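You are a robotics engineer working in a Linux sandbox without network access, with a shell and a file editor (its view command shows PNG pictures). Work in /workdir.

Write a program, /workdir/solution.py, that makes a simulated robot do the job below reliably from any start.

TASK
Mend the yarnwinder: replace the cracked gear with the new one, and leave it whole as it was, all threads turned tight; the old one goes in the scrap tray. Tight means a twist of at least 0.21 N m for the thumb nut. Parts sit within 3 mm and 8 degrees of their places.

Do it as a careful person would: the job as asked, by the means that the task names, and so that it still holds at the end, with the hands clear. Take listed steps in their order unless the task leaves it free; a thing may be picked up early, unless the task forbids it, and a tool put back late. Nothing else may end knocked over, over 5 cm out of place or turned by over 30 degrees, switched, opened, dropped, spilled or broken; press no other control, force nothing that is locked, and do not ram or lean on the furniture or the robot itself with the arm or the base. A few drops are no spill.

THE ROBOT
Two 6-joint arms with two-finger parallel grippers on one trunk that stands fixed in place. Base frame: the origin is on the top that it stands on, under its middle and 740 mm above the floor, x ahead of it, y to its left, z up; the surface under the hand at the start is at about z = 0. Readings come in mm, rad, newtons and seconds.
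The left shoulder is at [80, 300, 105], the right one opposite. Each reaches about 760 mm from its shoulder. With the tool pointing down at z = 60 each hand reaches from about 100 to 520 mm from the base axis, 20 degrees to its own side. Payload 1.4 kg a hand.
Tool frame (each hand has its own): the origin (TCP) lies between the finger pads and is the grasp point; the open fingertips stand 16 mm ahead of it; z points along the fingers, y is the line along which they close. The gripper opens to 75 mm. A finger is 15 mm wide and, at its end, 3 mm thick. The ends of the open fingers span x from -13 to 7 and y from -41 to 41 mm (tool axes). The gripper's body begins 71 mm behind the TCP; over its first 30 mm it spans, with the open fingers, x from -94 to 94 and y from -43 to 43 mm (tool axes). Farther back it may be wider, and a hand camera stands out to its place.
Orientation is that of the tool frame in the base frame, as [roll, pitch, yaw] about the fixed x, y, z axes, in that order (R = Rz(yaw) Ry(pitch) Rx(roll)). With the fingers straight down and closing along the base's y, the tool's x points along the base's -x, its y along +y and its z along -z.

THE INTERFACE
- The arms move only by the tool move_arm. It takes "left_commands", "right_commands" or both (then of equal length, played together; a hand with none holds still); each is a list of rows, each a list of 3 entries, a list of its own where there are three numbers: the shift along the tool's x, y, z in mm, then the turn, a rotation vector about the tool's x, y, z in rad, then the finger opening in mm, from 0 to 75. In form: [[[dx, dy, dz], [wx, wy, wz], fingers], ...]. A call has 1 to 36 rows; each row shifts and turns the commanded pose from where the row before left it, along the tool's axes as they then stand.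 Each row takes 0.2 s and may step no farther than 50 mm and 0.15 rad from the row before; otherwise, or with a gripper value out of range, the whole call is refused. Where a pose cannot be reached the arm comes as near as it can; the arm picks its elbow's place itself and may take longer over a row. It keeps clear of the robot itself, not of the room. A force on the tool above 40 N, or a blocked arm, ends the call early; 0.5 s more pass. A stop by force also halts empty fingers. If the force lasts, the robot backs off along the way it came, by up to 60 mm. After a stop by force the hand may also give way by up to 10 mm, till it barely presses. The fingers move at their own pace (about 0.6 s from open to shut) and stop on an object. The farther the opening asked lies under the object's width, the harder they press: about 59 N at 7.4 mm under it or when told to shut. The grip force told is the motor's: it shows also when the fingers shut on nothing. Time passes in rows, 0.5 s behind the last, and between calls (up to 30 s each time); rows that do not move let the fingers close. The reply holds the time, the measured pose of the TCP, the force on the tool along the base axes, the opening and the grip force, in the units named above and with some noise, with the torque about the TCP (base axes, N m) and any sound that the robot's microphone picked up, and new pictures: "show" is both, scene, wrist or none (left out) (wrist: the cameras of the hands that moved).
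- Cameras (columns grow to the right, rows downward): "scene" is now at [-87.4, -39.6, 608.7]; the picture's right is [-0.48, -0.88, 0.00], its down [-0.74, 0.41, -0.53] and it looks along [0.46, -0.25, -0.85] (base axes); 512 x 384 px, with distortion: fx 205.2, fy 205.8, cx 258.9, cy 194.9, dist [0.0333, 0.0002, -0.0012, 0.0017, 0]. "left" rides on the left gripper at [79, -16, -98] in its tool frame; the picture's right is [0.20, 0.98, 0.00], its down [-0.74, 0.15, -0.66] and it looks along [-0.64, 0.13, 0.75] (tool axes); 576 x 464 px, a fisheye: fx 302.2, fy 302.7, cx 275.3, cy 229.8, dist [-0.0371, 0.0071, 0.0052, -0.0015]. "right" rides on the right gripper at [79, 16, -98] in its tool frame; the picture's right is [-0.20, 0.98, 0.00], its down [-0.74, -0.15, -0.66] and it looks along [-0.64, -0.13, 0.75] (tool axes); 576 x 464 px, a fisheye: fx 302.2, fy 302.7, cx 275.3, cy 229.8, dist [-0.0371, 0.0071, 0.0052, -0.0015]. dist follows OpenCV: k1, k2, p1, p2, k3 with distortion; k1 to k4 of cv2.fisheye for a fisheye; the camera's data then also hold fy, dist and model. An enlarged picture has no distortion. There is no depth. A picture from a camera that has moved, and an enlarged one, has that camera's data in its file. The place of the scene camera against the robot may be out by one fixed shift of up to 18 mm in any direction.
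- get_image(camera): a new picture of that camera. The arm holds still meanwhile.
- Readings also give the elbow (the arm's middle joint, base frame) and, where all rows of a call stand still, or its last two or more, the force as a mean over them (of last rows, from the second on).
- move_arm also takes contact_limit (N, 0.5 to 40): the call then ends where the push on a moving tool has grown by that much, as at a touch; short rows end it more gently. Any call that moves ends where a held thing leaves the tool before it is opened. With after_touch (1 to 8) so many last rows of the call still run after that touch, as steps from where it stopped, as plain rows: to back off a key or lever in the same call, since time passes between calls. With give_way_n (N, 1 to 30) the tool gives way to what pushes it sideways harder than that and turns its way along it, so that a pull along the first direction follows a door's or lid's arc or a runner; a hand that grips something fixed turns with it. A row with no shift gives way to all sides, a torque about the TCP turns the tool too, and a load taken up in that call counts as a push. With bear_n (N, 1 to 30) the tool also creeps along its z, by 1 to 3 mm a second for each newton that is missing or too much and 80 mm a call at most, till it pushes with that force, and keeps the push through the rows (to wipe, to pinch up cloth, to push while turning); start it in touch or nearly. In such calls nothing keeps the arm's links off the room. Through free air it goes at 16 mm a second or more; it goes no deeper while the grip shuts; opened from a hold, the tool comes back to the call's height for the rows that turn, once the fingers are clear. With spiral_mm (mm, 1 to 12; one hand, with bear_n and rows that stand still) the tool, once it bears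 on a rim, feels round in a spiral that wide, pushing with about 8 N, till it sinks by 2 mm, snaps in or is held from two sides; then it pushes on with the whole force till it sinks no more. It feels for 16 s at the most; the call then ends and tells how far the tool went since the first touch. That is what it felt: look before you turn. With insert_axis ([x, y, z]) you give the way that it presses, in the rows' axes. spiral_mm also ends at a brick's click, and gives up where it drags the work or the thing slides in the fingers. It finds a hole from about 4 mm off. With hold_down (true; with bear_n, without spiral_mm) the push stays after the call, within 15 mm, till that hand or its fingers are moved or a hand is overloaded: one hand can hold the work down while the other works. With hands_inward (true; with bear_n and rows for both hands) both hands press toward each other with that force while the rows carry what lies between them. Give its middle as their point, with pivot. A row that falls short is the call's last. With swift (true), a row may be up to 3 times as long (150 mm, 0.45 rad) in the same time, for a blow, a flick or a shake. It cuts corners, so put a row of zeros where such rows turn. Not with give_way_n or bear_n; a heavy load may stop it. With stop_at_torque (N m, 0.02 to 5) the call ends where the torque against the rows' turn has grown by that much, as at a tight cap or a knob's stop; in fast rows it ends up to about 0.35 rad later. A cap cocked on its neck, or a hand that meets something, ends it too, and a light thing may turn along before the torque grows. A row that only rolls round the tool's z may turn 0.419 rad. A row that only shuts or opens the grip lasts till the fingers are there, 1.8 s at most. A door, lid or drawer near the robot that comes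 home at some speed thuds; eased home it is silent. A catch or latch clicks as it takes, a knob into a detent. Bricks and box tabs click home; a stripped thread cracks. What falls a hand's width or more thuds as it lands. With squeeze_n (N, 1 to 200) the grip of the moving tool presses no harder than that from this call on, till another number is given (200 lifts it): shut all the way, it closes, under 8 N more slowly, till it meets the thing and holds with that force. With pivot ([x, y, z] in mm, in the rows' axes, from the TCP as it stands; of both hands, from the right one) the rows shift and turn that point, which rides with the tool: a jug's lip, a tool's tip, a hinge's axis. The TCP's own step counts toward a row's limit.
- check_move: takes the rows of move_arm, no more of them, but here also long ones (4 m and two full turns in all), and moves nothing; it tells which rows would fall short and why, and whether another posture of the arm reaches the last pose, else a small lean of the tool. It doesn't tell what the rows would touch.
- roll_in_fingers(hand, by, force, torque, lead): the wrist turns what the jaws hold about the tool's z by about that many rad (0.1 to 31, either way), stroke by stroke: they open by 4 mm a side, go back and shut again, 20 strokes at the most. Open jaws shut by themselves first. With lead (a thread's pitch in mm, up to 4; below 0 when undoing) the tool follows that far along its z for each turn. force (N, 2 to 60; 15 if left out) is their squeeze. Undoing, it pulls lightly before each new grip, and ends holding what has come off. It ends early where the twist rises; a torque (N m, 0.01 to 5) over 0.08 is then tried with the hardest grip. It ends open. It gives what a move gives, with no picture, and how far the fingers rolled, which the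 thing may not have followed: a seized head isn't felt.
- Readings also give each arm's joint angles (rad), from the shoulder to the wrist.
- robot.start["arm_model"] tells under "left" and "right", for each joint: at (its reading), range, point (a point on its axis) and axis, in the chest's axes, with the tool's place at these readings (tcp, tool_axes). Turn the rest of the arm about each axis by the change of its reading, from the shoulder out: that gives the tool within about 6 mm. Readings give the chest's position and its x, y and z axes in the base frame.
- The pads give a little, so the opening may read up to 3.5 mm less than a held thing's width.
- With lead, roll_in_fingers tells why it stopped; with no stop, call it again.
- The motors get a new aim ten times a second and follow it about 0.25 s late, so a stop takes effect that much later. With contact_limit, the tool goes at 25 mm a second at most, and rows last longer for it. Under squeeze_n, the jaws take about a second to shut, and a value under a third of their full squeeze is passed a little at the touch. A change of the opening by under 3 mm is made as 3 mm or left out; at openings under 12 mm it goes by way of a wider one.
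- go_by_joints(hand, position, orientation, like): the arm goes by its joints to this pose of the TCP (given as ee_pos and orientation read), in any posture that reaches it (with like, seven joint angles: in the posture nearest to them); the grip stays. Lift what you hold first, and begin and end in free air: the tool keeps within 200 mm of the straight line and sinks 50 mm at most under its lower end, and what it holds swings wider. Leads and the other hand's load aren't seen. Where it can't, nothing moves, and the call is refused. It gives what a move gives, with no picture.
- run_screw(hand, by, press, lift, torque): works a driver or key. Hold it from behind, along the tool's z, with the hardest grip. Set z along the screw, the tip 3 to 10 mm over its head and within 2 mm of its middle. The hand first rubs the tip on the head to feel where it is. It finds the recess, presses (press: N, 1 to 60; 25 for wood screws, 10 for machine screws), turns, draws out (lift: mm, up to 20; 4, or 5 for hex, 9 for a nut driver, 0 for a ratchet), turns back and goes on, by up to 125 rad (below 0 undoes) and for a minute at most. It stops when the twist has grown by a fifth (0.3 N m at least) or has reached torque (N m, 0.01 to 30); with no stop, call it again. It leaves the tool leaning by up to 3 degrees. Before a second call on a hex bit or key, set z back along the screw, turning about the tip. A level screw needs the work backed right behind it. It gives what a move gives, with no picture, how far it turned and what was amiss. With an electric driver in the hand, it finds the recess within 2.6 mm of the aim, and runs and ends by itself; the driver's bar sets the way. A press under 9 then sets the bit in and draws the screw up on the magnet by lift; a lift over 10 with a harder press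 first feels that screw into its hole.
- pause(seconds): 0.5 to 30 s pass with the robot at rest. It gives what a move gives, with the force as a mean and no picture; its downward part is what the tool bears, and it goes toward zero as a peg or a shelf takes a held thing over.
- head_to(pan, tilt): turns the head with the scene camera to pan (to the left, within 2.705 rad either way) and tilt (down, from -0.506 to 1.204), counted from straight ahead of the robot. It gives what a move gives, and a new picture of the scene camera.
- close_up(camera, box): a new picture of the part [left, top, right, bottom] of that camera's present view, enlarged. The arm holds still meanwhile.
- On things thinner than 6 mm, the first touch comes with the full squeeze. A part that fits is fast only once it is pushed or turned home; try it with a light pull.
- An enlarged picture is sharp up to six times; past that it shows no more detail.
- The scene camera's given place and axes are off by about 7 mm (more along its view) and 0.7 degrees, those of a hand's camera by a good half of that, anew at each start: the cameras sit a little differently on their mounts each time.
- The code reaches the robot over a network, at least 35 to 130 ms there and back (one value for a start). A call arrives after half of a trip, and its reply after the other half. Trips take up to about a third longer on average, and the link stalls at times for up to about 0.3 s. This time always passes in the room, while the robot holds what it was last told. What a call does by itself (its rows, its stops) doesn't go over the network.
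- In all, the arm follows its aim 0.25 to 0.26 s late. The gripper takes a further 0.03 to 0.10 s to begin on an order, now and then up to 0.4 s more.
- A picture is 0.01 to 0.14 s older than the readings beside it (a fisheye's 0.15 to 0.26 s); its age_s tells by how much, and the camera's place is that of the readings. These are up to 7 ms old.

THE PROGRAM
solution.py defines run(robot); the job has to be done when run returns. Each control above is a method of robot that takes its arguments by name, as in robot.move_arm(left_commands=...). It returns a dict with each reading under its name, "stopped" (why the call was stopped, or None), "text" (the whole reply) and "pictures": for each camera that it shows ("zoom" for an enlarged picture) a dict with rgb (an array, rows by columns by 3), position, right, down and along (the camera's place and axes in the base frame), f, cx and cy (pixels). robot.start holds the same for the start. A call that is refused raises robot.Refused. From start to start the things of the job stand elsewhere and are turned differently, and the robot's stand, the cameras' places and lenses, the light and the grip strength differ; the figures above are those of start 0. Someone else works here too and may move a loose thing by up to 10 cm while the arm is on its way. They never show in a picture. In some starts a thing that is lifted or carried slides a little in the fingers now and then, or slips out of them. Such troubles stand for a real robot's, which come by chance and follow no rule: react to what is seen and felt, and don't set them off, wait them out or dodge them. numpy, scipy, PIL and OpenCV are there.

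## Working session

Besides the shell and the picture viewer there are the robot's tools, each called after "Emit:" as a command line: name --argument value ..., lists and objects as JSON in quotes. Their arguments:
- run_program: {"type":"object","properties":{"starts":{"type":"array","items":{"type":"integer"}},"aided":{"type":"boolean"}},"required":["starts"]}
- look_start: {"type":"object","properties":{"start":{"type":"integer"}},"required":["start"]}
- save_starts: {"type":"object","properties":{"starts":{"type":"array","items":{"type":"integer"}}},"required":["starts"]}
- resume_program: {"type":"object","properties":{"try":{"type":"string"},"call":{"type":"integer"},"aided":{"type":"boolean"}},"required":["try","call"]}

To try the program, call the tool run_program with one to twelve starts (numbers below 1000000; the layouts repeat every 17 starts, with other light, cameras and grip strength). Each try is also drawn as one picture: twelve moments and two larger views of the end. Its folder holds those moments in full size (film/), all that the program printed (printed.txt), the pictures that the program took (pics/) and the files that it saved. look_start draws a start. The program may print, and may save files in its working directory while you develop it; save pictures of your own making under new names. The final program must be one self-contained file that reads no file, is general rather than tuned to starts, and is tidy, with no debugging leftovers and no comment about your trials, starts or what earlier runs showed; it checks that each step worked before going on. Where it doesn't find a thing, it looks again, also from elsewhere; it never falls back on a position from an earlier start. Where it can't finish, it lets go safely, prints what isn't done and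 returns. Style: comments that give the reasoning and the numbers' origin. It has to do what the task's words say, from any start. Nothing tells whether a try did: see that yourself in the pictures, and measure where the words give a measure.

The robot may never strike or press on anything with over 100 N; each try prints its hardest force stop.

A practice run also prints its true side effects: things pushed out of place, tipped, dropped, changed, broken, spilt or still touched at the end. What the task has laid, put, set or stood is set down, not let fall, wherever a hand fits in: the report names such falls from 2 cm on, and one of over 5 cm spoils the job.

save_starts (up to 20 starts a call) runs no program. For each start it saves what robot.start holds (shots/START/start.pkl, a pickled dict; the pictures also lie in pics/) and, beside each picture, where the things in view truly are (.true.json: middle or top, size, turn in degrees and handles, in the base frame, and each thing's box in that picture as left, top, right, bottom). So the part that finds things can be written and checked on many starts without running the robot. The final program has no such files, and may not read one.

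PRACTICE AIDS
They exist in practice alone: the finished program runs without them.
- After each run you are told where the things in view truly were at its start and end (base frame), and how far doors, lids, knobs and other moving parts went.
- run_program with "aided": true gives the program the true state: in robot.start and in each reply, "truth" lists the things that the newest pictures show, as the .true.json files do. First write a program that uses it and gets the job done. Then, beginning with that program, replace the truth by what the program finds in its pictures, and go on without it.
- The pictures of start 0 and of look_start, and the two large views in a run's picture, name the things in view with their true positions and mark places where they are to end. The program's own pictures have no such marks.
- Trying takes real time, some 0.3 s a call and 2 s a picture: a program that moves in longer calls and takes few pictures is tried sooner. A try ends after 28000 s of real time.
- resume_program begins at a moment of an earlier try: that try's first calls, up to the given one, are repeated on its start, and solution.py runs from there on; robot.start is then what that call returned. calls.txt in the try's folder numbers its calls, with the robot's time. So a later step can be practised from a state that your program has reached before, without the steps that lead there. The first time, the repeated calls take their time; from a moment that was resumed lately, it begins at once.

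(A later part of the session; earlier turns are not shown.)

```bash
cd /workdir; cat src/f_find.py src/f_plan.py
```

```text
# ---------------------------------------------------------------- finding things whose place is not known

# The part of the table that the arms can work on.
TABLE = np.array([(x, y, 0) for x in range(-30, 700, 7) for y in range(-700, 701, 7)], float)
# The leaflet's print in squares of 15 mm: "#" is inked, "." is bare.
PRINT = [
    ".############ ..............",
    ".              .............",
    ". ..... .... # ....## ....# ",
    "..# ........................",
    ".#####   .#......#.. ####...",
    ".. ########  .. ## . #####. ",
    "..... . #####..############ ",
    ". ....  .. ##  . # ##     # ",
    ". .... #.... # ....## ....# ",
    ". ##.... .................. ",
    ". #### .###  ... #.....  ...",
    ".##### .#####..###... ## ...",
    "... ## ... ## .#####  #### .",
    "  .... ......    ######     ",
    "......#..## .#..............",
    "....#....##### ...#########.",
    ". ### ..########..#########.",
    ". ####.... ##### .#########.",
    "... ## ..... ###..         .",
    "............................",]


def standing(points, yaws=(0.0,)):
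    """Upright poses at all these points, in all these directions."""
    poses = np.repeat([upright(yaw=yaw) for yaw in yaws], len(points), 0)
    poses[:, :3, 3] = np.tile(points, (len(yaws), 1))
    return poses


def thinned(points, spacing):
    return points[((points - TABLE[0]) % spacing == 0).all(1)]


def peaks(poses, score, count, apart=25.0):
    """The best few poses that are not all alike."""
    chosen = []
    for k in np.argsort(-score)[:400]:
        if len(chosen) < count and all(Arm.length(poses[k], poses[j]) > apart for j in chosen):
            chosen.append(k)
    return chosen


def from_above(group, x, y):
    """The topmost points of a group of (shape, pose) over these places, and their materials."""
    rays = unit(np.c_[x.ravel(), y.ravel(), np.full(x.size, -1e5)])
    depth, material, _ = cast([(shape, raised(T, -1e5)) for shape, T in group], rays)
    return np.c_[x.ravel(), y.ravel(), np.maximum(0, 1e5 + rays[:, 2] * depth)], material


def lowered(poses, points, group):
    """Lowers poses till one of the points that go with them meets the table or a group of (shape, pose)."""
    P = points @ poses[:, :3, :3].transpose(0, 2, 1) + poses[:, None, :3, 3]
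    low, high = P.min((0, 1))[:2], P.max((0, 1))[:2]
    x, y = np.mgrid[low[0]:high[0] + 4:4, low[1]:high[1] + 4:4]
    ground = from_above(group, x, y)[0][:, 2].reshape(x.shape)
    i, j = np.moveaxis(((P[..., :2] - low) / 4).round().astype(int), -1, 0)
    poses[:, 2, 3] += (ground[i, j] - P[..., 2]).max(1)
    return poses


def top_view(group):
    """Points on a group of (shape, pose) as seen from above, their materials, and a ring round it on the table."""
    corners = np.vstack([carry(T, shape.corners) for shape, T in group])
    low, high = corners.min(0), corners.max(0)
    step = np.sqrt(np.prod((high - low)[:2] + 24) / 220)
    x, y = np.meshgrid(*(np.arange(a - 12, b + 12 + step, step) for a, b in zip(low[:2], high[:2])))
    points, material = from_above(group, x, y)
    hit = material > 0
    beside = np.linalg.norm(points[:, None, :2] - points[hit, :2], axis=2).min(1)
    return points[hit], material[hit], points[(beside > 6) & (beside < 8 + 1.5 * step)]


class Eye:
    """What a camera shows now. camera is its true pose; known lists (shape, pose) of what may hide things."""

    def __init__(self, robot, name, picture, camera, known):
        self.robot, self.name, self.picture, self.camera = robot, name, picture, camera
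        self.known, self.maps = self.in_view(known), {}
        self.glimpse = None  # where a thing seemed to be, though too little of it showed
        pixels = np.moveaxis(np.mgrid[2:picture.size[0]:4, 2:picture.size[1]:4], 0, -1)
        rays = picture.rays(pixels.reshape(-1, 2))
        self.depth = cast(self.known, rays)[0].reshape(pixels.shape[:2])
        # Colours are taken against the bare table's.
        down = rays @ camera[:3, :3].T
        ground = camera[:3, 3] - down * camera[2, 3] / np.minimum(down[:, 2:], -1e-3)
        bare = ((ground > TABLE.min(0) - UP) & (ground < TABLE.max(0) + UP)).all(1) & np.isinf(self.depth).ravel()
        self.tone = np.log(picture.rgb + DARK) @ HUE_AXES.T
        u, v = pixels.reshape(-1, 2)[bare & picture.shows(rays) | ~bare.any()].T
        order = np.argsort(-self.tone[v, u, 2])
        tones, lit = self.tone[v, u][order], int(0.7 * len(u)) + 1
        # Where the table is too bright for the camera it has lost its hue, so the next brightest places stand in.
        glare = picture.rgb[v, u].max(1)[order] > 245
        hues = tones[np.argsort(glare, kind="stable")[:max(300, lit - glare.sum())], :2]
        self.tone -= (*np.median(hues, axis=0), np.median(tones[:lit, 2]))

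    def in_view(self, group):
        return [(shape, inv(self.camera) @ T) for shape, T in group]

    def likeness(self, material):
        """For each pixel, from 0 to 1. The cameras show colours 0.65 to 1.15 times as deep as COLOURS."""
        if material not in self.maps:
            *hue, brightness = TONES[material] - TONES[0]
            depth = np.clip(self.tone[..., :2] @ hue / max(np.dot(hue, hue), 1e-6), 0.65, 1.15)
            off = np.linalg.norm(self.tone[..., :2] - depth[..., None] * hue, axis=2)
            # Grain blurs the hue of dark things, and shading that of deep colours.
            off /= 0.022 * np.exp(-brightness / 0.6) + 0.09 * np.hypot(*hue)
            self.maps[material] = np.exp(-0.5 * off ** 2 - 0.5 * ((self.tone[..., 2] - brightness) / 0.16) ** 2)
        return self.maps[material]

    def sample(self, image, poses, points):
        """For each pose: an image's values at points that go with the pose; hidden ones count nothing."""
        values = []
        for T in np.array_split(inv(self.camera) @ poses, 1 + len(poses) // 4000):
            P = points @ T[:, :3, :3].transpose(0, 2, 1) + T[:, None, :3, 3]
            px = np.clip(self.picture.project(P), -1, 1e4).round().astype(int)
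            u, v = np.moveaxis(np.clip(px, 0, self.picture.size - 1), -1, 0)
            seen = (px[..., 0] == u) & (px[..., 1] == v) & (P[..., 2] > 0)
            values.append(image[v, u] * (seen & (self.depth[u // 4, v // 4] > np.linalg.norm(P, axis=2) - 15)))
        return np.concatenate(values)

    def colour_match(self, group, poses):
        """For each pose of the group: how far its colours show there, and not round it."""
        points, material, ring = top_view(group)
        kinds, counts = np.unique(material, return_counts=True)
        maps = [self.likeness(kind) for kind in kinds]
        inside = [self.sample(image, poses, points[material == kind]).mean(1) for kind, image in zip(kinds, maps)]
        # The thing hides its ring at table height on the far side, and at its own height on the near side.
        outside = np.minimum(*(self.sample(maps[counts.argmax()], poses, ring + z * UP) for z in (0, np.median(points[:, 2]))))
        return np.sqrt(counts) @ inside / np.sqrt(counts).sum() - 0.6 * outside.mean(1)

    def tinged(self, shape, points):
        """The 250 places on the table over which most of the shape's main colour shows, and least of it all round."""
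        image, poses = self.likeness(shape.material[0]), standing(points)
        cloud = np.array(list(np.ndindex(3, 3, 3))) * 10 + (-10, -10, 5)
        ring = np.array([carry(upright(yaw=yaw), (np.ptp(shape.corners, axis=0).max() + 10, 0, 10)) for yaw in YAWS[::4]])
        return points[np.argsort(0.6 * self.sample(image, poses, ring).mean(1) - self.sample(image, poses, cloud).mean(1))[:250]]

    def shows_in_place(self, thing):
        """Whether some of the thing's place is in view, and shows its colours."""
        group, poses = [(thing.shape, np.eye(4))], thing.pose[None]
        share = self.sample(np.ones(self.tone.shape[:2]), poses, top_view(group)[0]).mean()
        return share > 0.15 and self.colour_match(group, poses)[0] > 0.3 * share

    def fit(self, group, T, doubt, hiding=()):
        """Fits the group near pose T. Gives the share of its outline that was found, and its pose."""
        group, hiding = ([(shape, T @ U) for shape, U in things] for things in (group, hiding))
        corners = np.vstack([carry(U, shape.corners) for shape, U in self.in_view(group)])
        pictures = [self.picture, snap(self.robot, self.name, self.picture.box_round(corners, 15, 45, 180))]
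        fit = Fit(pictures, self.in_view(group), self.known + self.in_view(hiding), inv(self.camera) @ T, doubt)
        fit.search().refine()
        # The thing has to lie in the picture, with more than half of its outline in plain view.
        bare = Fit(pictures[:1], fit.group, [], fit.about, doubt)
        shown, whole = (sum(line.weight.sum() for line, _ in f.outlines(self.picture, 200)) for f in (fit, bare))
        plain = fit.length > 15 and shown > 0.55 * whole and self.picture.shows(corners).mean() > 0.85
        T = T @ pose(fit.step[:3], fit.step[3:])
        if self.glimpse is None and fit.quality > 0.6 and fit.length > 15 and not plain:
            self.glimpse = T[:3, 3]
        return fit.quality * plain, T

    def find_winder(self, group, hiding):
        """The green cone tells where it stands; the plate and the crank tell which way."""
        cone = next(T for shape, T in group if shape is CONE)
        poses = standing(TABLE + cone[2, 3] * UP)
        places = poses[peaks(poses, self.colour_match([(CONE, np.eye(4))], poses), 3, 60)]
        poses = standing(places[:, :3, 3], np.arange(0, 360, 4) * DEG) @ inv(cone)
        for T in poses[peaks(poses, self.colour_match(group, poses), 3, 60)]:
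            quality, T = self.fit(group, T, spread(14, (1, 1, 4)), hiding)
            if quality > 0.65:
                return T

    def find_leaflet(self):
        """The sheet is as pale as the table, so it is told by its print, which is darkest in blue light."""
        blue = cv2.GaussianBlur(np.log(self.picture.rgb[..., 2] + DARK), (0, 0), 0.7)
        ink = cv2.GaussianBlur(np.minimum(1, 2 * cv2.morphologyEx(blue, cv2.MORPH_BLACKHAT, np.ones((15, 15)))), (0, 0), 1.2)
        marks = np.array([list(row) for row in PRINT])
        dark, bare = (carry(LEAN, [(0, 202.5 - 15 * j, 292.5 - 15 * i) for i, j in np.argwhere(marks == m)]) for m in "#.")

        def best(poses, thinning, count):
            score = self.sample(ink, poses, dark[::thinning]).mean(1) - self.sample(ink, poses, bare[::2 * thinning - 1]).mean(1)
            return [(score[k], poses[k]) for k in peaks(poses, score, count)]

        coarse = standing(thinned(TABLE[TABLE[:, 0] > 150], 14), np.arange(-60, 61, 6) * DEG)
        fine = standing([(x, y, 0) for x in range(-18, 19, 3) for y in range(-18, 19, 3)], np.arange(-8, 9) * DEG)
        score, T = max((best(T @ fine, 1, 1)[0] for _, T in best(coarse, 3, 4)), key=lambda pair: pair[0])
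        return T @ LEAN if score > 0.33 else None

    def find(self, shape, guesses, hiding, flat):
        """The pose of a thing, or None. Each guess gives ways to lie that look alike, and upright poses to try them in.
        What is not known to lie flat on the table may be some 8 degrees from the nearest guess."""
        # A hand's camera is less sure of where the table lies than the head's.
        doubt = spread((8, 8, 1), (0.7, 0.7, 6)) if self.name == "scene" else spread((8, 8, 4), (1.5, 1.5, 6))
        found = []
        for rests, poses in guesses:
            score = self.colour_match([(shape, rests[0])], poses)
            found += [(score[k], poses[k], rest) for k in peaks(poses, score, 3 if flat else 1, 40) if score[k] > 0.25
                      for rest in rests]
        least, best = shape.plain + 0.05, None
        for score, T, rest in sorted(found, key=lambda f: -f[0])[:6 if flat else 9]:
            if least < (0.88 if flat else 0.97):
                quality, T = self.fit([(shape, rest)], T, doubt if flat else spread((6, 6, 3), 6),
                                      [(other, inv(T) @ U) for other, U in hiding])
                # Most things land on their foot, so any other way to lie has to fit better.
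                quality -= 0.04 * (tilt_of(T @ rest) > 8 * DEG)
                if quality > least and (tilt_of(T) < 6 * DEG and abs(T[2, 3]) < 12 if flat else tilt_of(T) < 20 * DEG):
                    least, best = quality, (level(T) if flat else T) @ rest
        return best


# ---------------------------------------------------------------- keeping clear

AMPLE = 30.0  # more room than this makes no difference
YAWS = np.arange(-180, 180, 10) * DEG


class Trouble(Exception):
    """A step went wrong; the text says how."""


class Blocked(Trouble):
    """No way was found, and nothing has moved."""


class Thing:
    def __init__(self, name, shape, T):
        self.name, self.shape, self.pose = name, shape, T
        self.lost, self.doubt = False, None  # doubt: the covariance that the last look left


def clearance(poses, points, things, ample=AMPLE):
    """For each tool pose: the least distance from points that ride with the tool to the things."""
    P = points @ poses[:, :3, :3].transpose(0, 2, 1) + poses[:, None, :3, 3]
    room = np.full(len(poses), ample)
    x, y, z = np.moveaxis(P, -1, 0)
    for thing in things:
        corners = carry(thing.pose, thing.shape.corners)
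        low, high = corners.min(0) - ample, corners.max(0) + ample
        near = np.nonzero((z < high[2]) & (x > low[0]) & (x < high[0]) & (y > low[1]) & (y < high[1]))
        np.minimum.at(room, near[0], thing.shape.distance(carry(inv(thing.pose), P[near])))
    return room


def lowest(poses, points):
    return (poses[:, 2, :3] @ points.T).min(1) + poses[:, 2, 3]


def route(arm, goal, things, points, count):
    """Corner poses of a clear way to the goal: the shortest of a lazily checked road map, with a fine for
    tight places. A held part only turns about the vertical on the way. None if `count` poses give no way."""
    start, steady, rng = arm.tool, bool(arm.held), np.random.default_rng(count)
    ends = np.array([start, goal])
    errors = [gap(start, arm.read), gap(goal, arm.reading_for(goal))]

    def judge(poses):
        """Room to the things and the table, and the joints' room (rad)."""
        apart = np.linalg.norm(poses[:, None, :3, 3] - ends[:, :3, 3], axis=2) + 1e-6
        joints = arm.chain.solve(nudged_all(poses, -(apart[:, ::-1] / apart.sum(1, keepdims=True)) @ errors))[1]
        return np.minimum(clearance(poses, points, things), lowest(poses, points)), joints

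    climb = goal[2, 3] - start[2, 3]
    nodes = [raised(T, max(0, up) + height) for T, up in zip(ends, (climb, -climb)) for height in (1, 10, 25, 50, 90)]
    nodes += [raised(T, 20) for T in ends] + [T @ inv(arm.hold) for T in (arm.held.trail if steady else ())]
    foot = arm.chain.point[0]
    polar = np.array([(arm.bearing(p), np.hypot(*(p - foot)[:2])) for p in ends[:, :3, 3]])
    turn = np.diff(wrap(hand_yaw(ends) - polar[:, 0]) + polar[:, 0])[0]
    for k in range(count):
        # The other poses are strewn ever wider: about the arc that the arm would swing along, and about ways
        # that do the shifts and the turn one after another.
        T, width = ends[k % 2], k / count
        if k % 4 < 2:
            bearing, reach = polar[0] + (rng.random() ** 2 * (1 - 2 * (k % 2)) % 1) * (polar[1] - polar[0])
            p = carry(upright(*foot, bearing), (reach, 0, 0)) + rng.normal(0, 15 + 90 * width, 3)
            swing = wrap(arm.bearing(p) - arm.bearing(T[:3, 3])) + rng.normal(0, 0.5 * width)
        else:
            shares = np.clip(rng.uniform(-0.7, 1.7, 4), 0, 1)
            p = start[:3, 3] + shares[:3] * (goal - start)[:3, 3] + rng.normal(0, 40 + 90 * width, 3) * (rng.random(3) < 0.5)
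            swing = (shares[3] - k % 2) * turn
        p[2] = rng.uniform(ends[:, 2, 3].max() if k % 8 > 3 else ends[:, 2, 3].min(), max(230 - 70 * steady, ends[:, 2, 3].max() + 20))
        lean = pose(turn=(0, 0 if steady else -rng.uniform(0, 30) * DEG, 0))
        nodes.append(upright(*p, swing) @ pose(-T[:3, 3]) @ T @ lean)
    room, joints = judge(np.array(nodes))
    nodes = np.concatenate([ends, np.array(nodes)[(room > 10) & (joints > 0.05)]])
    room, joints = judge(ends)
    least_room, least_joints = min(6, room.min() - 1.5), min(0.02, joints.min() - 0.01)

    flat = np.c_[nodes[:, :3, 3], 70 * nodes[:, :3, :3].reshape(-1, 9)]
    length = np.linalg.norm(flat[:, None] - flat, axis=2)
    cost, checked = 1.4 * length + 60, np.zeros(length.shape, bool)
    for left in range(count + 30, -1, -1):
        # In the last round, only ways that are known to be clear are left.
        total, before = dijkstra(np.where(checked | (left > 0), cost, np.inf), indices=1, return_predecessors=True)
        if np.isinf(total[0]):
            return None
        path = [0]
        while path[-1] != 1:
            path.append(before[path[-1]])
        fresh = [(a, b) for a, b in zip(path, path[1:]) if not checked[a, b]]
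        if not fresh:
            return list(nodes[path[1:]])
        for a, b in fresh:
            shares = np.linspace(0, 1, int(length[a, b] / 8) + 2)
            room, joints = judge(nudged_all(nodes[a], np.outer(shares, gap(nodes[b], nodes[a]))))
            fine = 12 * (np.maximum(0, 1 - room / 22) ** 2).mean()
            clear = room.min() > least_room and joints.min() > least_joints
            cost[a, b] = cost[b, a] = length[a, b] * (1 + fine) + 60 if clear else np.inf
            checked[a, b] = checked[b, a] = True
```

```bash
cd /workdir; cat src/h_move.py
```

```text
# ---------------------------------------------------------------- carrying parts

class Mover(Bench):
    """Plans grasps and places, and carries parts from one place to another."""

    def rate(self, arm, opening, tools, rise, things):
        """How good each tool pose is for taking or leaving a part and rising from there; below 0 is no use."""
        rating = np.full(len(tools), -1.0)
        swing = np.abs(wrap(hand_yaw(tools) - arm.bearing(tools[0, :3, 3])))
        i = np.flatnonzero(swing < 115 * DEG)
        if len(i):
            error = arm.drift.error(arm.chain.solve(tools[swing.argmin()])[0][0], np.inf)
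            joints = arm.chain.solve(nudged_all(np.r_[tools[i], raised(tools[i], rise)], -error))[1].reshape(2, -1).min(0)
            i, joints = i[joints > 0.04], joints[joints > 0.04]
        if len(i):
            points = hand_skin(opening)
            # The fingertips are placed more exactly than the rest of the hand, and may come nearer.
            room = np.minimum.reduce([clearance(tools[i], points[points[:, 2] < 0], things) - 2,
                                      clearance(tools[i], points[points[:, 2] >= 0], things) + 5, lowest(tools[i], BODY) - 5])
            lean = np.arccos(np.clip(-tools[i, 2, 2], -1, 1))
            value = 15 + np.minimum(room, 16) + 60 * np.minimum(joints, 0.2) - 3 * swing[i] - 8 * np.abs(lean - 10 * DEG)
            tries = np.array([sum(Arm.length(tool, T) < 45 for T in arm.tried) for tool in tools[i]])
            rating[i] = np.where((room > 3) & (lowest(tools[i], points) > -2) & (tries < 3), value * 0.4 ** tries, -1)
        return rating

    def best_place(self, arm, part, grasp, places, things):
        """The rating of the best of some poses to leave the part in, and that pose."""
        rating = self.rate(arm, part.wide, places @ grasp, part.rise(places[0]), things)
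        return rating.max(), places[rating.argmax()]

    def best_grasp(self, arm, part, start, places, things):
        """The rating of the best grasp for bringing the part from start into one of some poses, and that grasp."""
        grasps = part.grasps()
        first = self.rate(arm, part.wide, start @ grasps, part.rise(start), things)
        best, tried = (-1.0, None), []
        for k in np.argsort(-first):
            if first[k] <= max(0, best[0] + 0.5):
                break
            # Where the part may end turned any way, only the lean tells the grasps apart.
            if len(places) == 1 or round(grasps[k][2, 2], 3) not in tried:
                value = min(first[k], self.best_place(arm, part, grasps[k], places, things)[0])
                tried.append(round(grasps[k][2, 2], 3))
                best = max(best, (value, grasps[k]), key=lambda pair: pair[0])
        return best

    def best_arm(self, part, start, places):
        """The arm and the grasp for such a move, or None; the arm that is at work already is preferred."""
        plans = [(*self.best_grasp(arm, part, start, places, self.things(part)), arm) for arm in self.arms]
        plans = [(value - 2 * arm.parked, arm, grasp) for value, grasp, arm in plans if value > 0]
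        return max(plans, key=lambda plan: plan[0])[1:] if plans else None

    def spots(self, arm, part, things, shun=()):
        """Free places on the table that the arm may reach, the handiest first, with their cost. A hand's length
        is left free round the things to shun."""
        grid = np.array([(x, y, 0) for x in range(80, 440, 12) for y in range(-600, 601, 12)], float)
        for thing in shun:
            grid = grid[np.hypot(*(grid - thing.pose[:3, 3])[:, :2].T) > 160]
        reach = np.linalg.norm((grid - arm.chain.point[0])[:, :2], axis=1)
        turns = np.zeros(1) if part.round else np.arange(-90, 91, 22.5) * DEG
        places = standing(grid[(reach > 160) & (reach < 480)], turns + yaw_of(part.seat))
        room = clearance(places, part.shape.footprint, things, 40.0)
        # Behind the winder, things are hard to see and to reach.
        behind = np.maximum(0, carry(inv(self.base.pose), places[:, :3, 3])[:, 0])
        cost = (np.linalg.norm((places - part.seat)[:, :2, 3], axis=1) + 2 * (behind + self.cramp(places[:, :3, 3])) - 4 * room
                + 40 * np.repeat(np.abs(turns), len(places) // len(turns))) / 40
        chosen = []
        for k in np.argsort(cost):
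            if room[k] > 18 and all(Arm.length(places[k], T) > 28 for T in chosen):
                chosen.append(places[k])
                yield cost[k], part.alike(places[k])

    def cramp(self, points):
        """How far points lie within some 220 mm of an arm's foot, where the hands have little choice of poses."""
        return sum(np.maximum(0, 220 - np.hypot(*(points - arm.chain.point[0])[:, :2].T)) for arm in self.arms)

    def taken(self, part, *but):
        """All that stands about, and the parts that have a place kept for them as if they stood there."""
        return self.things(part, *but) + [Thing(p.name, p.shape, p.spot) for p in self.parts.values()
                                          if p is not part and p.spot is not None and p.seated]

    def plan_aside(self, part, onward=None, gone=(), shun=()):
        """The arm, the grasp and the place on the table for a part; from there a hand can take it onward."""
        best, things = (-np.inf,), self.taken(part, *gone)
        for arm in self.arms:
            most = self.best_grasp(arm, part, part.pose, part.pose[None], things)[0]
            for count, (cost, places) in enumerate(self.spots(arm, part, things, shun) if most > 0 else ()):
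                cost += 2 * arm.parked
                if most - cost < best[0] + 4 or count > 60:
                    break
                value, grasp = self.best_grasp(arm, part, part.pose, places, things)
                if value > 0 and value - cost > best[0] and (onward is None or self.best_arm(part, places[0], onward)):
                    best = value - cost, arm, grasp, places
        if len(best) == 1:
            raise Trouble("no hand can take the %s to a free place" % part.name)
        return best[1:]

    # ------------------------------------------------------------ moving through the air

    def travel(self, arm, goal, parking=False):
        """The arms only keep clear of each other by stopping, so the other one is parked first."""
        if not self.other(arm).parked and not parking:
            self.park(self.other(arm))
        points = hand_skin(arm.held.width if arm.held else arm.opening)
        if arm.held:
            points = np.vstack([points, carry(arm.hold, arm.held.shape.skin)])
        for count in (90, 400, 900):
            if way := route(arm, goal, self.things(), points, count):
                arm.parked = parking
                if arm.held:
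                    arm.held.trail += [T @ arm.hold for T in way[:-1]]
                return self.steer(arm, way)
        arm.tried.append(goal)
        raise Blocked("there is no clear way for the %s hand" % arm.side)

    def steer(self, arm, poses, pace=30.0, **options):
        arrived = arm.go(poses, pace, **options)
        self.check_hold(arm)
        if not arrived:
            arm.parked = False
            arm.tried.append(poses[-1])
            raise Trouble("the %s arm did not get there: %s" % (arm.side, arm.reply["stopped"] or "out of reach"))

    def park(self, arm):
        out = 50 * DEG * np.sign(arm.chain.point[0][1])
        point = arm.chain.point[0] * (1, 1, 0) + (220 * np.cos(out), 220 * np.sin(out), 140)
        self.travel(arm, hand_pose(point, out, 10 * DEG), parking=True)

    def watch(self, arm, point, side=0.0):
        """Brings the hand's camera where it sees a point clear of the fingers, from so far round to one side."""
        choices = [(d, turn, lean) for d in (230, 280, 340, 420) for turn in np.arange(-100, 101, 20) * DEG for lean in LEANS]
        # The fingers fill the picture from its middle down; the point is put 14 degrees above that.
        tools = np.array([hand_pose((0, 0, 0), arm.bearing(point) + side + turn, lean) for _, turn, lean in choices])
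        for T, (distance, _, _) in zip(tools, choices):
            T[:3, 3] += point - carry(T @ arm.mount, distance * unit(np.array([0, -0.25, 1])))
        points = hand_skin(75)
        good = ((arm.chain.solve([arm.reading_for(T) for T in tools])[1] > 0.1) & (lowest(tools, points) > 105)
                & (clearance(tools, points, self.things()) >= AMPLE))
        if good.any():
            cost = [abs(distance - 280) / 60 + abs(turn) + lean for distance, turn, lean in choices]
            arm.opening = arm.opening if arm.held else 75
            self.travel(arm, tools[np.where(good, cost, np.inf).argmin()])
        return good.any()

    def watcher(self, point, side=0.0):
        """Has the nearer hand watch the point, else the other; gives that arm, or None."""
        arms = sorted(self.arms, key=lambda arm: np.linalg.norm(point - arm.chain.point[0]) + 60 * arm.parked)
        return next((arm for arm in arms if self.watch(arm, point, side)), None)

    def inspect(self, thing, doubt, side=0.0):
        """Whether a hand's camera, brought there for the purpose, shows the thing."""
        arm = self.watcher(carry(thing.pose, thing.shape.corners).mean(0), side)
        return bool(arm) and self.look(arm, thing, doubt, close=True)

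    def eyes(self, near):
        """Looks over the table, with a closer one wherever the thing that is sought seemed to be."""
        for eye in self.rounds(near):
            yield eye
            if eye.glimpse is not None and (arm := self.watcher(eye.glimpse)):
                yield self.hand_eye(arm)

    def rounds(self, near):
        """Ever more laborious looks, beginning near a point."""
        yield self.head_eye()
        for arm in sorted(self.arms, key=lambda arm: np.linalg.norm(near - arm.tool[:3, 3])):
            yield self.hand_eye(arm)
        for arm in self.arms:
            if not arm.parked and not arm.held:
                self.park(arm)
                yield self.head_eye()
                yield self.hand_eye(arm)
        for pan, tilt in HEAD_TURNS + HEAD_TURNS[:1]:
            self.robot.head_to(pan=pan, tilt=tilt)
            yield self.head_eye()
        points = [np.array([x, y, 0.0]) for x in (180, 420) for y in range(-550, 551, 220)]
        for point in sorted(points, key=lambda point: np.linalg.norm(point - near)):
            if arm := self.watcher(point):
                yield self.hand_eye(arm)

    def hunt(self, thing):
        if not any(self.spot_thing(eye, thing) for eye in self.eyes(thing.pose[:3, 3])):
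            raise Trouble("the %s is nowhere to be seen" % thing.name)
        thing.lost = False

    def check_table(self, arm):
        """Before the hand goes down to the table: someone may have moved a thing while it was on its way."""
        if self.review(self.head_eye()) or self.review(self.hand_eye(arm)):
            raise Trouble("something has been moved")

    # ------------------------------------------------------------ taking and leaving

    def reach_for(self, arm, part, grasp):
        """Brings the open fingers round the part, going by what the hand's camera shows."""
        arm.opening = 75
        before = part.pose
        # A part that lies tilted may overhang its handle, so the hand comes in along its fingers.
        tilted = tilt_of(before) > 20 * DEG
        way = -(before @ grasp)[:3, 2] if tilted else UP
        distance = 35 if tilted else max(part.rise(before), part.shape.height - part.low + 8)
        self.travel(arm, pose(distance * way) @ before @ grasp)
        arm.tried.append(before @ grasp)
        turn = 0 if part.round else 3
        doubt = (spread(0.5, (0.3, 0.3, turn)) if part.seated else
                 spread((5, 5, 2), (0.7, 0.7, turn)) if part in self.loose() else spread(4.5, (4, 4, turn)))

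        def goal(doubt, close):
            # A part on its axle is where the winder is, even if it does not show well.
            if not any(self.look(arm, part, doubt, close) or part.over_seat(before) for close in (close, True)):
                raise Lost(part, "is not where it was")
            # Finding a gear's teeth elsewhere is no reason to turn the hand.
            return part.pose @ upright(yaw=part.round * yaw_of(inv(part.pose) @ before)) @ grasp

        tool = goal(doubt, False)
        arm.opening = part.wide
        self.steer(arm, [pose((20 if tilted else 14) * way) @ tool], 15)
        tool = goal(doubt / 4, True)
        self.steer(arm, [tool], 8)
        arm.settle(tool, 1.0, 3)

    def close_on(self, arm, part):
        arm.grip(0, squeeze_n=part.squeeze)
        arm.held, arm.hold = part, inv(arm.tool) @ part.pose
        if part.by_rim:
            square = np.arcsin(np.cross(arm.hold[:3, 2], [0, np.sign(arm.hold[1, 2]), 0]))
            arm.hold = pose((0, 0, 8), square) @ pose((0, 0, -8)) @ arm.hold
        # The fingers centre it.
        arm.hold[1, 3] -= carry(arm.hold, (0 if part.round else part.handle[0], 0, part.handle[1]))[1]
        if not part.fills(arm.width):
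            arm.held = None
            raise Lost(part, "is not between the fingers")

    def lift(self, arm):
        part = arm.held
        part.seated = False
        arm.shift([0, 0, part.rise(arm.tool @ arm.hold) + 2], 6)
        self.look_at_held(arm)

    def pick(self, arm, part, grasp):
        self.reach_for(arm, part, grasp)
        self.close_on(arm, part)
        self.lift(arm)

    def fetch(self, part, places):
        """Gives the arm that then holds the part and can bring it into one of these poses. Where no arm reaches
        both ends, the part changes hands by way of the table."""
        plan = self.best_arm(part, part.pose, places)
        if not plan:
            arm, grasp, halfway = self.plan_aside(part, onward=places)
            self.pick(arm, part, grasp)
            self.set_down(arm, halfway)
            plan = self.best_arm(part, part.pose, places)
        if not plan:
            raise Trouble("no hand can bring the %s to its place" % part.name)
        self.pick(plan[0], part, plan[1])
        return plan[0]

    def bring(self, arm, places, height):
        """Carries the held part to a height over the best of some poses, and gives that pose."""
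        value, place = self.best_place(arm, arm.held, inv(arm.hold), places, self.things())
        if value < 0:
            raise Trouble("the %s cannot be brought to its place as it is held" % arm.held.name)
        self.travel(arm, raised(place @ inv(arm.hold), height))
        return place

    def put_down(self, arm, place, floor=0.0):
        """Lowers the held part till it touches, and sees that it stands."""
        part = arm.held
        height = 7 if self.look_at_held(arm, close=False) else 35
        self.steer(arm, [raised(place @ inv(arm.hold), height)], 10)
        arm.shift([0, 0, -height - 11], 2, rest=0, contact_limit=5)
        self.check_hold(arm)
        self.let_go(arm)
        part.pose = level(part.pose, floor)
        if tilt_of(place) > 15 * DEG:
            raise Lost(part, "could not be stood up in one go")
        if not self.look(arm, part, spread((2, 2, 1.5), (0.5, 0.5, 0 if part.round else 3))):
            raise Lost(part, "did not stay where it was set")
        part.pose = level(part.pose, floor)

    def set_down(self, arm, places):
        place = self.bring(arm, places, 40)
        self.check_table(arm)
        self.put_down(arm, place)

    def free_places(self, arm):
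        """Sets of poses to leave the held part in, the best first. If it lies so askew in the fingers that the hand
        cannot stand it up, it is left as nearly upright as may be, to tip onto its foot."""
        part, grasp = arm.held, inv(arm.hold)
        spots = [spot for _, spot in zip(range(40), self.spots(arm, part, self.taken(part)))]
        # The turn that would bring the fingers to point straight down.
        upending = np.cross(grasp[:3, 2], -UP)
        for tilt in np.arange(0, np.arccos(-grasp[2, 2]) + 1e-6, 9 * DEG):
            rest = pose(turn=tilt * unit(upending))
            rest = raised(rest, -carry(rest, part.shape.corners)[:, 2].min())
            rated = [(self.best_place(arm, part, grasp, places @ rest, self.taken(part))[0], cost, places @ rest)
                     for cost, places in spots]
            yield from (places for value, cost, places in sorted(rated, key=lambda r: r[1] - r[0]) if value > 0)

    def set_aside(self, arm):
        """Sets the held part on the best free place that there is a way to."""
        part = arm.held
        for _, places in zip(range(4), self.free_places(arm)):
            try:
                return self.set_down(arm, places)
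            except Blocked:
                pass
        raise Trouble("there is no place to set the %s down" % part.name)

    def pick_up_fallen(self, part):
        """Takes a part that lies askew as nearly from its top as a hand can, and stands it on the table."""
        plans = []
        for grasps in part.handles():
            grasps = grasps[(part.pose @ grasps)[:, 2, 2] < -np.cos(55 * DEG)]
            for arm in self.arms if len(grasps) else ():
                rating = self.rate(arm, part.wide, part.pose @ grasps, part.rise(part.pose), self.things(part))
                askew = np.maximum(np.arccos(-grasps[:, 2, 2] * (not part.by_rim)), 20 * DEG)
                value = np.minimum(rating, 25) + rating / 100 - 25 * askew + 3 * (part.handle == part.usual)
                plans += [(value[k], arm, part.handle, grasps[k]) for k in np.flatnonzero(rating > 0)]
        if not plans:
            return self.drag(part)
        _, arm, part.handle, grasp = max(plans, key=lambda plan: plan[0])
        self.pick(arm, part, grasp)
        self.set_aside(arm)

    def drag(self, part):
        """Presses the shut fingertips on a part that no hand can take, and draws it toward the open table."""
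        things = self.things(part)
        steps = np.array([carry(upright(yaw=yaw), (40, 0, 0)) for yaw in YAWS])
        now, soon, then = (clearance(standing(share * steps) @ part.pose, part.shape.skin, things, 60.0) for share in (0, 0.3, 1))
        tops = top_view([(part.shape, part.pose)])[0]
        top = tops[np.linalg.norm(tops - tops.mean(0), axis=1).argmin()]
        tools = np.array([hand_pose(top, yaw, lean) for yaw in YAWS for lean in np.r_[-LEANS, LEANS[1:3]]])
        for step in steps[np.argsort(self.cramp(steps + part.pose[:3, 3]) - then - 10 * np.minimum(soon - now, 4))[:12]]:
            rating = np.array([np.minimum(*(self.rate(arm, 0, T @ tools, 35, things) for T in (np.eye(4), pose(step))))
                               for arm in self.arms])
            if rating.max() > 0:
                break
        else:
            self.make_room(part)
            raise Trouble("no hand could reach the %s where it lay" % part.name)
        arm, tool = self.arms[rating.max(1).argmax()], tools[rating.max(0).argmax()]
        self.travel(arm, raised(tool, 35))
        before = part.pose
        self.look(arm, part, spread(3, 2))
        arm.grip(0, squeeze_n=10)
        self.steer(arm, [raised(part.pose @ inv(before) @ tool, 6)], 10)
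        arm.shift([0, 0, -18], 2, rest=0, contact_limit=5)
        # The soft arm lags by about 2 mm for each newton of drag, so the press is kept light.
        arm.bear(4, [arm.offset(share * step) for share in eased(10)], rest=4)
        self.rise(arm, 40)
        part.pose = pose(step) @ part.pose
        raise Lost(part, "had to be drawn into the open")

    def make_room(self, part):
        """Takes the nearest loose part that can be taken from beside this one."""
        apart = {p: np.hypot(*(p.pose - part.pose)[:2, 3]) for p in self.parts.values() if p is not part and p in self.loose()}
        for other in sorted(apart, key=apart.get):
            if apart[other] < 140 and self.best_arm(other, other.pose, other.pose[None]):
                arm, grasp, places = self.plan_aside(other, shun=[part])
                self.pick(arm, other, grasp)
                return self.set_down(arm, places)

    def let_go(self, arm):
        part, arm.held = arm.held, None
        part.pose = arm.tool @ arm.hold
        arm.grip(part.wide)
        part.handle = part.usual
        if tilt_of(part.pose) > 15 * DEG:
            # It may have tipped onto a finger.
            arm.go([arm.tool @ pose((0, 0, -25))], 5)
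        self.rise(arm, min(40, part.shape.height - part.low + 15))
        arm.opening = 75

    @staticmethod
    def rise(arm, height):
        """Raises the hand by a height, or as far as its wrist lets it."""
        steps = np.arange(5, height + 5, 5)
        joints = arm.chain.solve([raised(arm.read, step) for step in np.r_[0, steps]])[1]
        steps = steps[joints[1:] > min(0.01, joints[0])]
        if len(steps):
            arm.go([raised(arm.tool, steps[-1])], 10)
```

```bash
cd /workdir; cat src/i_mend.py
```

```text
# ---------------------------------------------------------------- the repair

PITCH = 1.25  # of the studs' thread
THREAD = 7.5  # how far a nut rises before it is free
# With this lean the wrist is right over the fingertips, so turning about them leaves the big joints still.
NUT_LEAN = 12 * DEG
# The wrist's friction adds about 0.1 N m to the reading, so the first of these is twice the 0.21 N m that counts as
# tight. Where the fingers slip on the nut before that, one and a half times will do.
TIGHT = (0.53, 0.47, 0.42)
# Steps in degrees that try a hexagon's 60 degrees every 15 and then in between, and end where they began.
HEXAGON_TWISTS = [15, -30, 45, -8, -15, -15, -15, 23]
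# A part that has fallen on its head takes five goes to be found and stood up again.
ATTEMPTS = 12


class Mender(Mover):
    """Takes the winder apart and puts it together again."""

    def survey(self):
        """Finds all things, and sets the hands' cameras right. What an earlier go has found is kept."""
        if not self.parts:
            self.find_winder()
        self.find_leaflet()
        for arm in self.arms[::-1]:
            self.park(arm)
        for pan, tilt in HEAD_TURNS:
            if not self.find_leaflet():
                self.robot.head_to(pan=pan, tilt=tilt)
        middle = carry(self.base.pose, 40 * UP)
        for arm in self.arms[::-1]:
            self.calibrate(arm)
            if not any(self.watch(arm, middle, side) and self.calibrate(arm) and self.look(arm) for side in (0, 0.4, -0.4)):
                raise Trouble("the %s camera does not show the winder" % arm.side)
        old = self.parts["cracked gear"]
        new, tray = Part("new gear", NEW_GEAR, old.seat, old.width, old.low, old.entry), Thing("scrap tray", TRAY, self.base.pose)
        new.seated = False
        if new.name not in self.parts:
            self.hunt(new)
            self.parts[new.name] = new
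        self.hunt(tray)
        self.tray = tray
        # The bar needs the largest place, so that is kept free from the start.
        bar = self.parts["bridge bar"]
        bar.spot = self.plan_aside(bar, gone=self.seated(CONE, CAP, CRANK, NUT))[2][0]

    def take_off(self, part):
        if part in self.loose():
            return
        if part.shape is NUT and part.over_seat(part.pose):
            arm = self.unscrew(part)
            self.lift(arm)
            return self.set_aside(arm)
        arm, grasp, places = self.plan_aside(part)
        self.pick(arm, part, grasp)
        self.set_down(arm, places)

    def scrap(self, part):
        places = part.alike(raised(self.tray.pose, TRAY_FLOOR))
        arm = self.fetch(part, places)
        place = self.bring(arm, places, 40)
        if not self.look(arm, self.tray, spread((8, 8, 3), (1, 1, 4))):
            raise Lost(self.tray, "is not where it was")
        self.tray.pose = level(self.tray.pose)
        self.put_down(arm, upright(*self.tray.pose[:2, 3], TRAY_FLOOR, yaw_of(place)), TRAY_FLOOR)
        part.scrapped = True

    def put_on(self, part):
        if part.shape is not NUT:
            self.fit_on(part, 0.0)
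        else:
            if not part.over_seat(part.pose) or (part.pose - part.seat)[2, 3] > THREAD + 2:
                self.fit_on(part, THREAD)
            self.screw_on(part)
        part.seated = True

    def fit_on(self, part, rests):
        """Brings a part from wherever it is onto its axle or studs, down to `rests` above its seat."""
        arm = self.fetch(part, part.alike(part.seat))
        for _ in range(3):
            self.aim(arm, part)
            if self.lower(arm, part, rests):
                break
            self.lift(arm)
        else:
            raise Lost(part, "does not go down to its seat")
        if part.shape is CRANK:
            self.turn_home(arm, part)
        self.let_go(arm)
        part.pose = upright(*part.seat[:2, 3], part.seat[2, 3] + rests, yaw_of(part.pose))
        if not self.look(arm, part, spread((0.6, 0.6, 3), (1, 1, 0 if part.round else 2)), close=True) or not self.sits(part, rests):
            raise Lost(part, "does not sit on its seat")
        part.pose = level(part.pose, part.seat[2, 3] + rests)

    @staticmethod
    def sits(part, rests=0.0):
        """The task allows 3 mm and 8 degrees; the cameras are good to about 1 mm and 1 degree."""
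        off = inv(raised(part.seat, rests)) @ part.pose
        return np.hypot(*off[:2, 3]) < 2.5 and abs(off[2, 3]) < 2.2 and tilt_of(off) < 5 * DEG

    # ------------------------------------------------------------ fitting parts

    def aim(self, arm, part):
        """Brings the held part right over its axle or studs."""
        height = part.entry - part.seat[2, 3]
        over = raised(self.bring(arm, part.alike(part.seat), height + 10), height)
        if part.shape is BAR:
            self.look_past(arm, raised(over, 12))
        for height in (6, 3):
            planned = arm.tool @ arm.hold
            self.need_held(arm)
            over = over @ upright(yaw=part.round * yaw_of(inv(planned) @ part.pose))
            if Arm.length(over, part.pose) > 25:
                self.travel(arm, raised(over, 10) @ inv(arm.hold))
            arm.settle(raised(over, height) @ inv(arm.hold))

    def look_past(self, arm, over):
        """The bar hides the winder from the hand's camera, so it is held to one side for a look."""
        for x, y in ((-60, 0), (-45, 0), (-60, 40), (60, 80)):
            tool = over @ pose((x, y, 0)) @ inv(arm.hold)
            if self.rate(arm, arm.held.wide, tool[None], 0, self.things())[0] > 0 and clearance(
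                    (tool @ arm.hold)[None], BAR.skin, self.things())[0] > 10:
                self.travel(arm, tool)
                self.look(arm)
                return self.travel(arm, over @ inv(arm.hold))

    @staticmethod
    def about_axis(arm, shift, twist):
        """The command that shifts the held part and turns it about its own upright axis."""
        axis = (arm.read @ arm.hold)[:3, 3]
        return upright(*(axis + shift), twist) @ pose(-axis) @ arm.command

    def wiggle(self, arm, radius, twist):
        """Commands that circle twice round the present one and twist the held part to and fro."""
        angles = np.arange(1, 17) * FULL_TURN / 8
        sizes = np.minimum(1, np.minimum(angles, angles[-1] - angles) / 2)
        return [self.about_axis(arm, size * radius * np.array([np.cos(a), np.sin(a), 0]), size * twist * np.sin(a / 2))
                for a, size in zip(angles, sizes)]

    def lower(self, arm, part, rests):
        """Lowers the held part, and tells whether it is down to `rests` above its seat. Where it stands on a rim, on
        teeth or on a hexagon, it is wiggled, and if that does not help, eased off and turned on a little."""

        def left():
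            self.check_hold(arm)
            return (arm.tool @ arm.hold - part.seat)[2, 3] - rests

        # No rim is less than 8 mm above a seat. The cap's press fit takes its last 5 mm.
        near = 6 if part.shape is CAP else 3
        twists = {BAR: [0, 0, 0], CRANK: HEXAGON_TWISTS, CONE: HEXAGON_TWISTS}.get(part.shape, [9, -18, 9])
        for attempt, twist in enumerate(twists):
            before = np.inf
            while near < left() < before - 2:
                before = left()
                arm.shift([0, 0, -before - 3], 4, rest=0, contact_limit=5)
                if left() > near:
                    radius, angle = (2.5 + 1.5 * attempt, 1) if part.shape is BAR else (2 + attempt / 4, 12)
                    arm.bear(4, self.wiggle(arm, radius, angle * DEG))
            if left() <= near:
                # A push fit goes home under 25 N at the most.
                arm.bear(27 if part.shape is CAP else 5, rest=12 if part.shape is CAP else 4)
                # The arm gives by 1 mm for 3 N, and would spring forward on letting go.
                arm.shift([0, 0, max(0, arm.force[2] - 3) / 3], 4, rest=1)
                return True
            arm.shift([0, 0, 4], rest=0)
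            arm.glide([self.about_axis(arm, 0, twist * DEG)], rest=0)
        return False

    def turn_home(self, arm, crank):
        """Turns the held crank, and the gears with it, till it points as it did."""
        for _ in range(3):
            self.need_held(arm)
            off = yaw_of(inv(crank.pose) @ crank.seat)
            if abs(off) < 2 * DEG:
                return
            arm.glide([self.about_axis(arm, 0, off * share) for share in (0.5, 1)], rest=1)

    # ------------------------------------------------------------ the nuts

    def plan_strokes(self, nut):
        """The arm that can swing its hand farthest round the nut, and the ends of that swing."""
        best = (0,)
        for arm in self.arms:
            yaws = arm.bearing(nut.seat[:3, 3]) + np.arange(-105, 106, 5) * DEG
            tools = np.array([self.at_nut(nut, yaw, 0) for yaw in yaws])
            rating = self.rate(arm, nut.wide, tools, nut.rise(nut.seat), self.things(nut))
            for run in np.split(np.arange(len(yaws)), np.flatnonzero(rating < 22)):
                run = run[rating[run] >= 22]
                if len(run) > 8 and rating[run].sum() * (1 - 0.1 * arm.parked) > best[0]:
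                    best = rating[run].sum() * (1 - 0.1 * arm.parked), arm, yaws[run[0]], yaws[run[-1]]
        if len(best) == 1:
            raise Trouble("no hand can turn the %s" % nut.name)
        return best[1:]

    @staticmethod
    def at_nut(nut, yaw, height):
        return upright(*nut.seat[:2, 3], nut.seat[2, 3] + height) @ nut.grasp(yaw, NUT_LEAN)

    def swing(self, arm, nut, start, end, height, lead=0.0, pace=0.3):
        """Commands that turn the hand round the stud from one yaw to another, following the thread."""
        return [arm.reading_for(self.at_nut(nut, yaw, np.clip(height + lead * (yaw - start) / FULL_TURN, 0, THREAD)))
                for yaw in start + (end - start) * eased(abs(end - start) / pace)]

    def straddle(self, arm, nut, first, last, height):
        """Learns the hand's true place over the whole swing, then lowers the open fingers round the nut."""
        arm.opening = nut.wide
        self.travel(arm, self.at_nut(nut, last, 26))
        self.look(arm)
        for a, b in ((last, (first + last) / 2), ((first + last) / 2, first)):
            self.steer(arm, [self.at_nut(nut, yaw, 26) for yaw in np.linspace(a, b, 3)[1:]])
            self.look(arm)
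        self.steer(arm, [self.at_nut(nut, first, height + 12)], 8)
        self.look(arm)
        self.steer(arm, [self.at_nut(nut, first, height)], 6)

    @staticmethod
    def stroke(arm, commands, **options):
        if not arm.send(commands, rest=1, swift=True, **options):
            raise Trouble("the %s arm was stopped at a nut: %s" % (arm.side, arm.reply["stopped"]))

    def nut_height(self, arm, nut, height):
        """Measures how far the nut stands over its seat, where that is thought to be `height`."""
        nut.pose = raised(nut.seat, height)
        if not self.look(arm, nut, spread((0.5, 0.5, 2), (0.5, 0.5, 0)), close=True):
            raise Lost(nut, "is not on its stud")
        return (nut.pose - nut.seat)[2, 3]

    def unscrew(self, nut):
        """Undoes a nut, and ends holding it on top of its thread."""
        arm, first, last = self.plan_strokes(nut)
        risen = np.clip((nut.pose - nut.seat)[2, 3], 0, THREAD)
        self.straddle(arm, nut, first, last, risen)
        nut.seated = False
        while risen < 2 * THREAD:
            # 7 mm under its width, the fingers squeeze their hardest.
            self.stroke(arm, [nut.width - 7] + self.swing(arm, nut, first, last, risen, PITCH), squeeze_n=200)
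            risen += PITCH * (last - first) / FULL_TURN
            nut.pose = raised(nut.seat, min(risen, THREAD))
            if risen > THREAD:
                # A nut that is still on its thread holds the soft arm back.
                hold, before = inv(arm.tool) @ nut.pose, arm.tool[2, 3]
                arm.shift([0, 0, 7], 4)
                if arm.tool[2, 3] - before > 4:
                    arm.held, arm.hold = nut, hold
                    return arm
                arm.shift([0, 0, -7], 4, rest=0)
            self.stroke(arm, [nut.wide] + self.swing(arm, nut, last, first, risen))
        raise Trouble("the %s does not come off" % nut.name)

    def screw_on(self, nut):
        """Runs a nut down that stands on its stud, and tightens it."""
        arm, last, first = self.plan_strokes(nut)
        height, step = (nut.pose - nut.seat)[2, 3], PITCH * (first - last) / FULL_TURN
        self.straddle(arm, nut, first, last, height)
        torques = list(TIGHT)
        for count in range(int(3 * THREAD / step)):
            if height - step > 1.2:
                # The hand leads the nut by 1.5 mm, which presses it into the thread with about 4 N.
                self.stroke(arm, [nut.width - 7] + self.swing(arm, nut, first, last, height - 1.5, PITCH), squeeze_n=200)
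            else:
                arm.grip(nut.width - 7, squeeze_n=200)
                if not arm.send(self.swing(arm, nut, first, last, height - 1, PITCH, 0.11), stop_at_torque=0.22):
                    if self.tighten(arm, torques[0]):
                        break
                    torques = torques[1:] or torques
            height = max(0, height - step)
            self.stroke(arm, [nut.wide] + self.swing(arm, nut, hand_yaw(arm.tool), first, height))
            if count % 4 == 3:
                height = np.clip(self.nut_height(arm, nut, height), 0, THREAD)
        else:
            raise Trouble("the %s does not get tight" % nut.name)
        arm.grip(nut.wide)
        self.steer(arm, [self.at_nut(nut, hand_yaw(arm.tool), 26)], 10)
        if self.nut_height(arm, nut, 0) > 1.5:
            raise Trouble("the %s has jammed on its thread" % nut.name)
        nut.pose = nut.seat

    @staticmethod
    def tighten(arm, torque):
        """Twists on in small steps till the torque shows at rest; the wrist gives 1 degree for 0.12 N m."""
        for twist in [5] + [2] * 12:
            arm.shift([0, 0, 0, 0, 0, -twist * DEG], rest=3)
            if arm.moment[2] > torque:
                return True
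        return False

    # ------------------------------------------------------------ the whole job

    def free_hands(self):
        """Sets down what is held, and raises the open hands."""
        for arm in self.arms:
            if arm.held:
                self.lift(arm)
                self.set_aside(arm)
            if not arm.parked:
                arm.grip(min(75, max(arm.opening, arm.width + 12)))
                self.rise(arm, min(60, 135 - arm.tool[2, 3]))

    def recover(self):
        """Gets back to empty hands, with each part standing on the table or on its axle, in a known place."""
        self.free_hands()
        if self.tray and self.tray.lost:
            self.hunt(self.tray)
        for part in self.parts.values():
            if part.lost:
                self.find_again(part)
        for part in self.parts.values():
            placed = part.seated or part.scrapped or part.over_seat(part.pose)
            if not (placed or part in self.loose() and self.best_arm(part, part.pose, part.pose[None])):
                self.pick_up_fallen(part)

    def find_again(self, part):
        """Looks for a lost part on its axle, then lying anyhow near where it was, then all over the table."""
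        part.seated, part.handle, was = False, part.usual, part.pose
        if np.linalg.norm((was - part.seat)[:2, 3]) < 25 and (arm := self.watcher(part.seat[:3, 3])):
            for height in np.arange(part.seat[2, 3], part.entry + 6, 8):
                part.pose = upright(*part.seat[:2, 3], height, yaw_of(was))
                if self.look(arm, part, spread((1, 1, 3), (2, 2, 0 if part.round else 10)), close=True):
                    part.lost = False
                    return
        for side in (0, 0.8, -0.8):
            part.pose = level(was)
            if arm := self.watcher(carry(part.pose, 20 * UP), side):
                if self.spot_thing(self.hand_eye(arm), part, 70 + 60 * abs(side), flat=False) and self.confirm(part, side):
                    return
        for eye in self.eyes(was[:3, 3]):
            part.pose = level(was)
            flat = self.spot_thing(eye, part)
            if flat and part.shape not in STUBBY:
                part.lost = False
                return
            if (flat or self.spot_thing(eye, part, flat=False)) and self.confirm(part, 0):
                return
        part.pose = level(was)
        raise Trouble("the %s is nowhere to be seen" % part.name)

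    def confirm(self, part, side):
        """One view leaves open how far off a part is and which way it lies, so it has to show from two of three sides."""
        rivals = [(0.0, 0, T, spread(6, 5)) for T in part.lookalikes()]
        for turn in (0, 0.6, -0.6):
            if arm := self.watcher(carry(part.pose, part.shape.corners).mean(0), side + turn):
                pictures = self.pictures(arm, part)
                self.sight(arm, pictures)
                for k, (score, views, part.pose, doubt) in enumerate(rivals):
                    if quality := self.locate(arm, pictures, part, doubt):
                        quality -= 0.3 * part.wrong_end(pictures[1], self.view(arm, [part])[0][1])
                        rivals[k] = score + quality, views + 1, part.pose, part.doubt + spread(1.5, 1)
                _, views, part.pose, _ = max(rivals, key=lambda rival: rival[0])
                part.lost = views < 2
        part.pose = part.at_rest(part.pose)
        return not part.lost

    def persist(self, step, *parts):
        """Does a step, and if that goes wrong, tidies up and tries again."""
        for attempt in range(ATTEMPTS):
            if attempt % 6 == 0:
                for arm in self.arms:
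                    arm.tried.clear()
            try:
                if attempt and self.parts:
                    self.recover()
                if self.tray:
                    self.review(self.head_eye())
                return step(*parts)
            except (Trouble, self.robot.Refused) as trouble:
                print("Setback: %s." % trouble)
        raise Trouble("a step has failed %d times" % ATTEMPTS)

    def point_crank(self, crank):
        """Fitting the cone may have turned the gears on."""
        if not crank.seated:
            self.put_on(crank)
        if not self.inspect(crank, spread(0.5, (0.5, 0.5, 10))):
            raise Trouble("the crank does not show on its seat")
        if abs(yaw_of(inv(crank.seat) @ crank.pose)) > 3 * DEG:
            plan = self.best_arm(crank, crank.pose, crank.seat[None])
            if not plan:
                raise Trouble("no hand can turn the crank")
            self.reach_for(plan[0], crank, plan[1])
            self.close_on(plan[0], crank)
            self.turn_home(plan[0], crank)
            self.let_go(plan[0])

    def steps(self):
        """The leaflet's steps backward as far as the big gear, then forward again."""
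        *others, old, new = self.parts.values()
        return ([("take off the " + p.name, self.take_off, p) for p in others] + [("scrap the cracked gear", self.scrap, old)]
                + [("put on the " + p.name, self.put_on, p) for p in [new] + others[::-1]]
                + [("turn the crank to where it pointed", self.point_crank, self.parts["crank"])])

    def leave(self):
        """Ends with both hands empty and out of the way, as far as that can be done."""
        for arm in self.arms:
            with suppress(Trouble, self.robot.Refused):
                if arm.held:
                    self.set_aside(arm)
            with suppress(Trouble, self.robot.Refused):
                if arm.held:
                    # Wherever it is, the part is lowered till it touches before it is let go.
                    arm.shift([0, 0, -(arm.tool @ arm.hold)[2, 3] - 10], 4, contact_limit=5)
                    self.let_go(arm)
        with suppress(Trouble, self.robot.Refused):
            self.free_hands()
            for arm in self.arms:
                if not arm.parked:
                    self.park(arm)


def run(robot):
    job, to_do = Mender(robot), []
    try:
        job.persist(job.survey)
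        to_do = job.steps()
        while to_do:
            job.persist(*to_do[0][1:])
            del to_do[0]
        print("The yarnwinder is mended.")
    except Trouble as trouble:
        print("Giving up, as %s. Not done: %s." % (trouble, "; ".join(step[0] for step in to_do) or "everything"))
    finally:
        job.leave()
```

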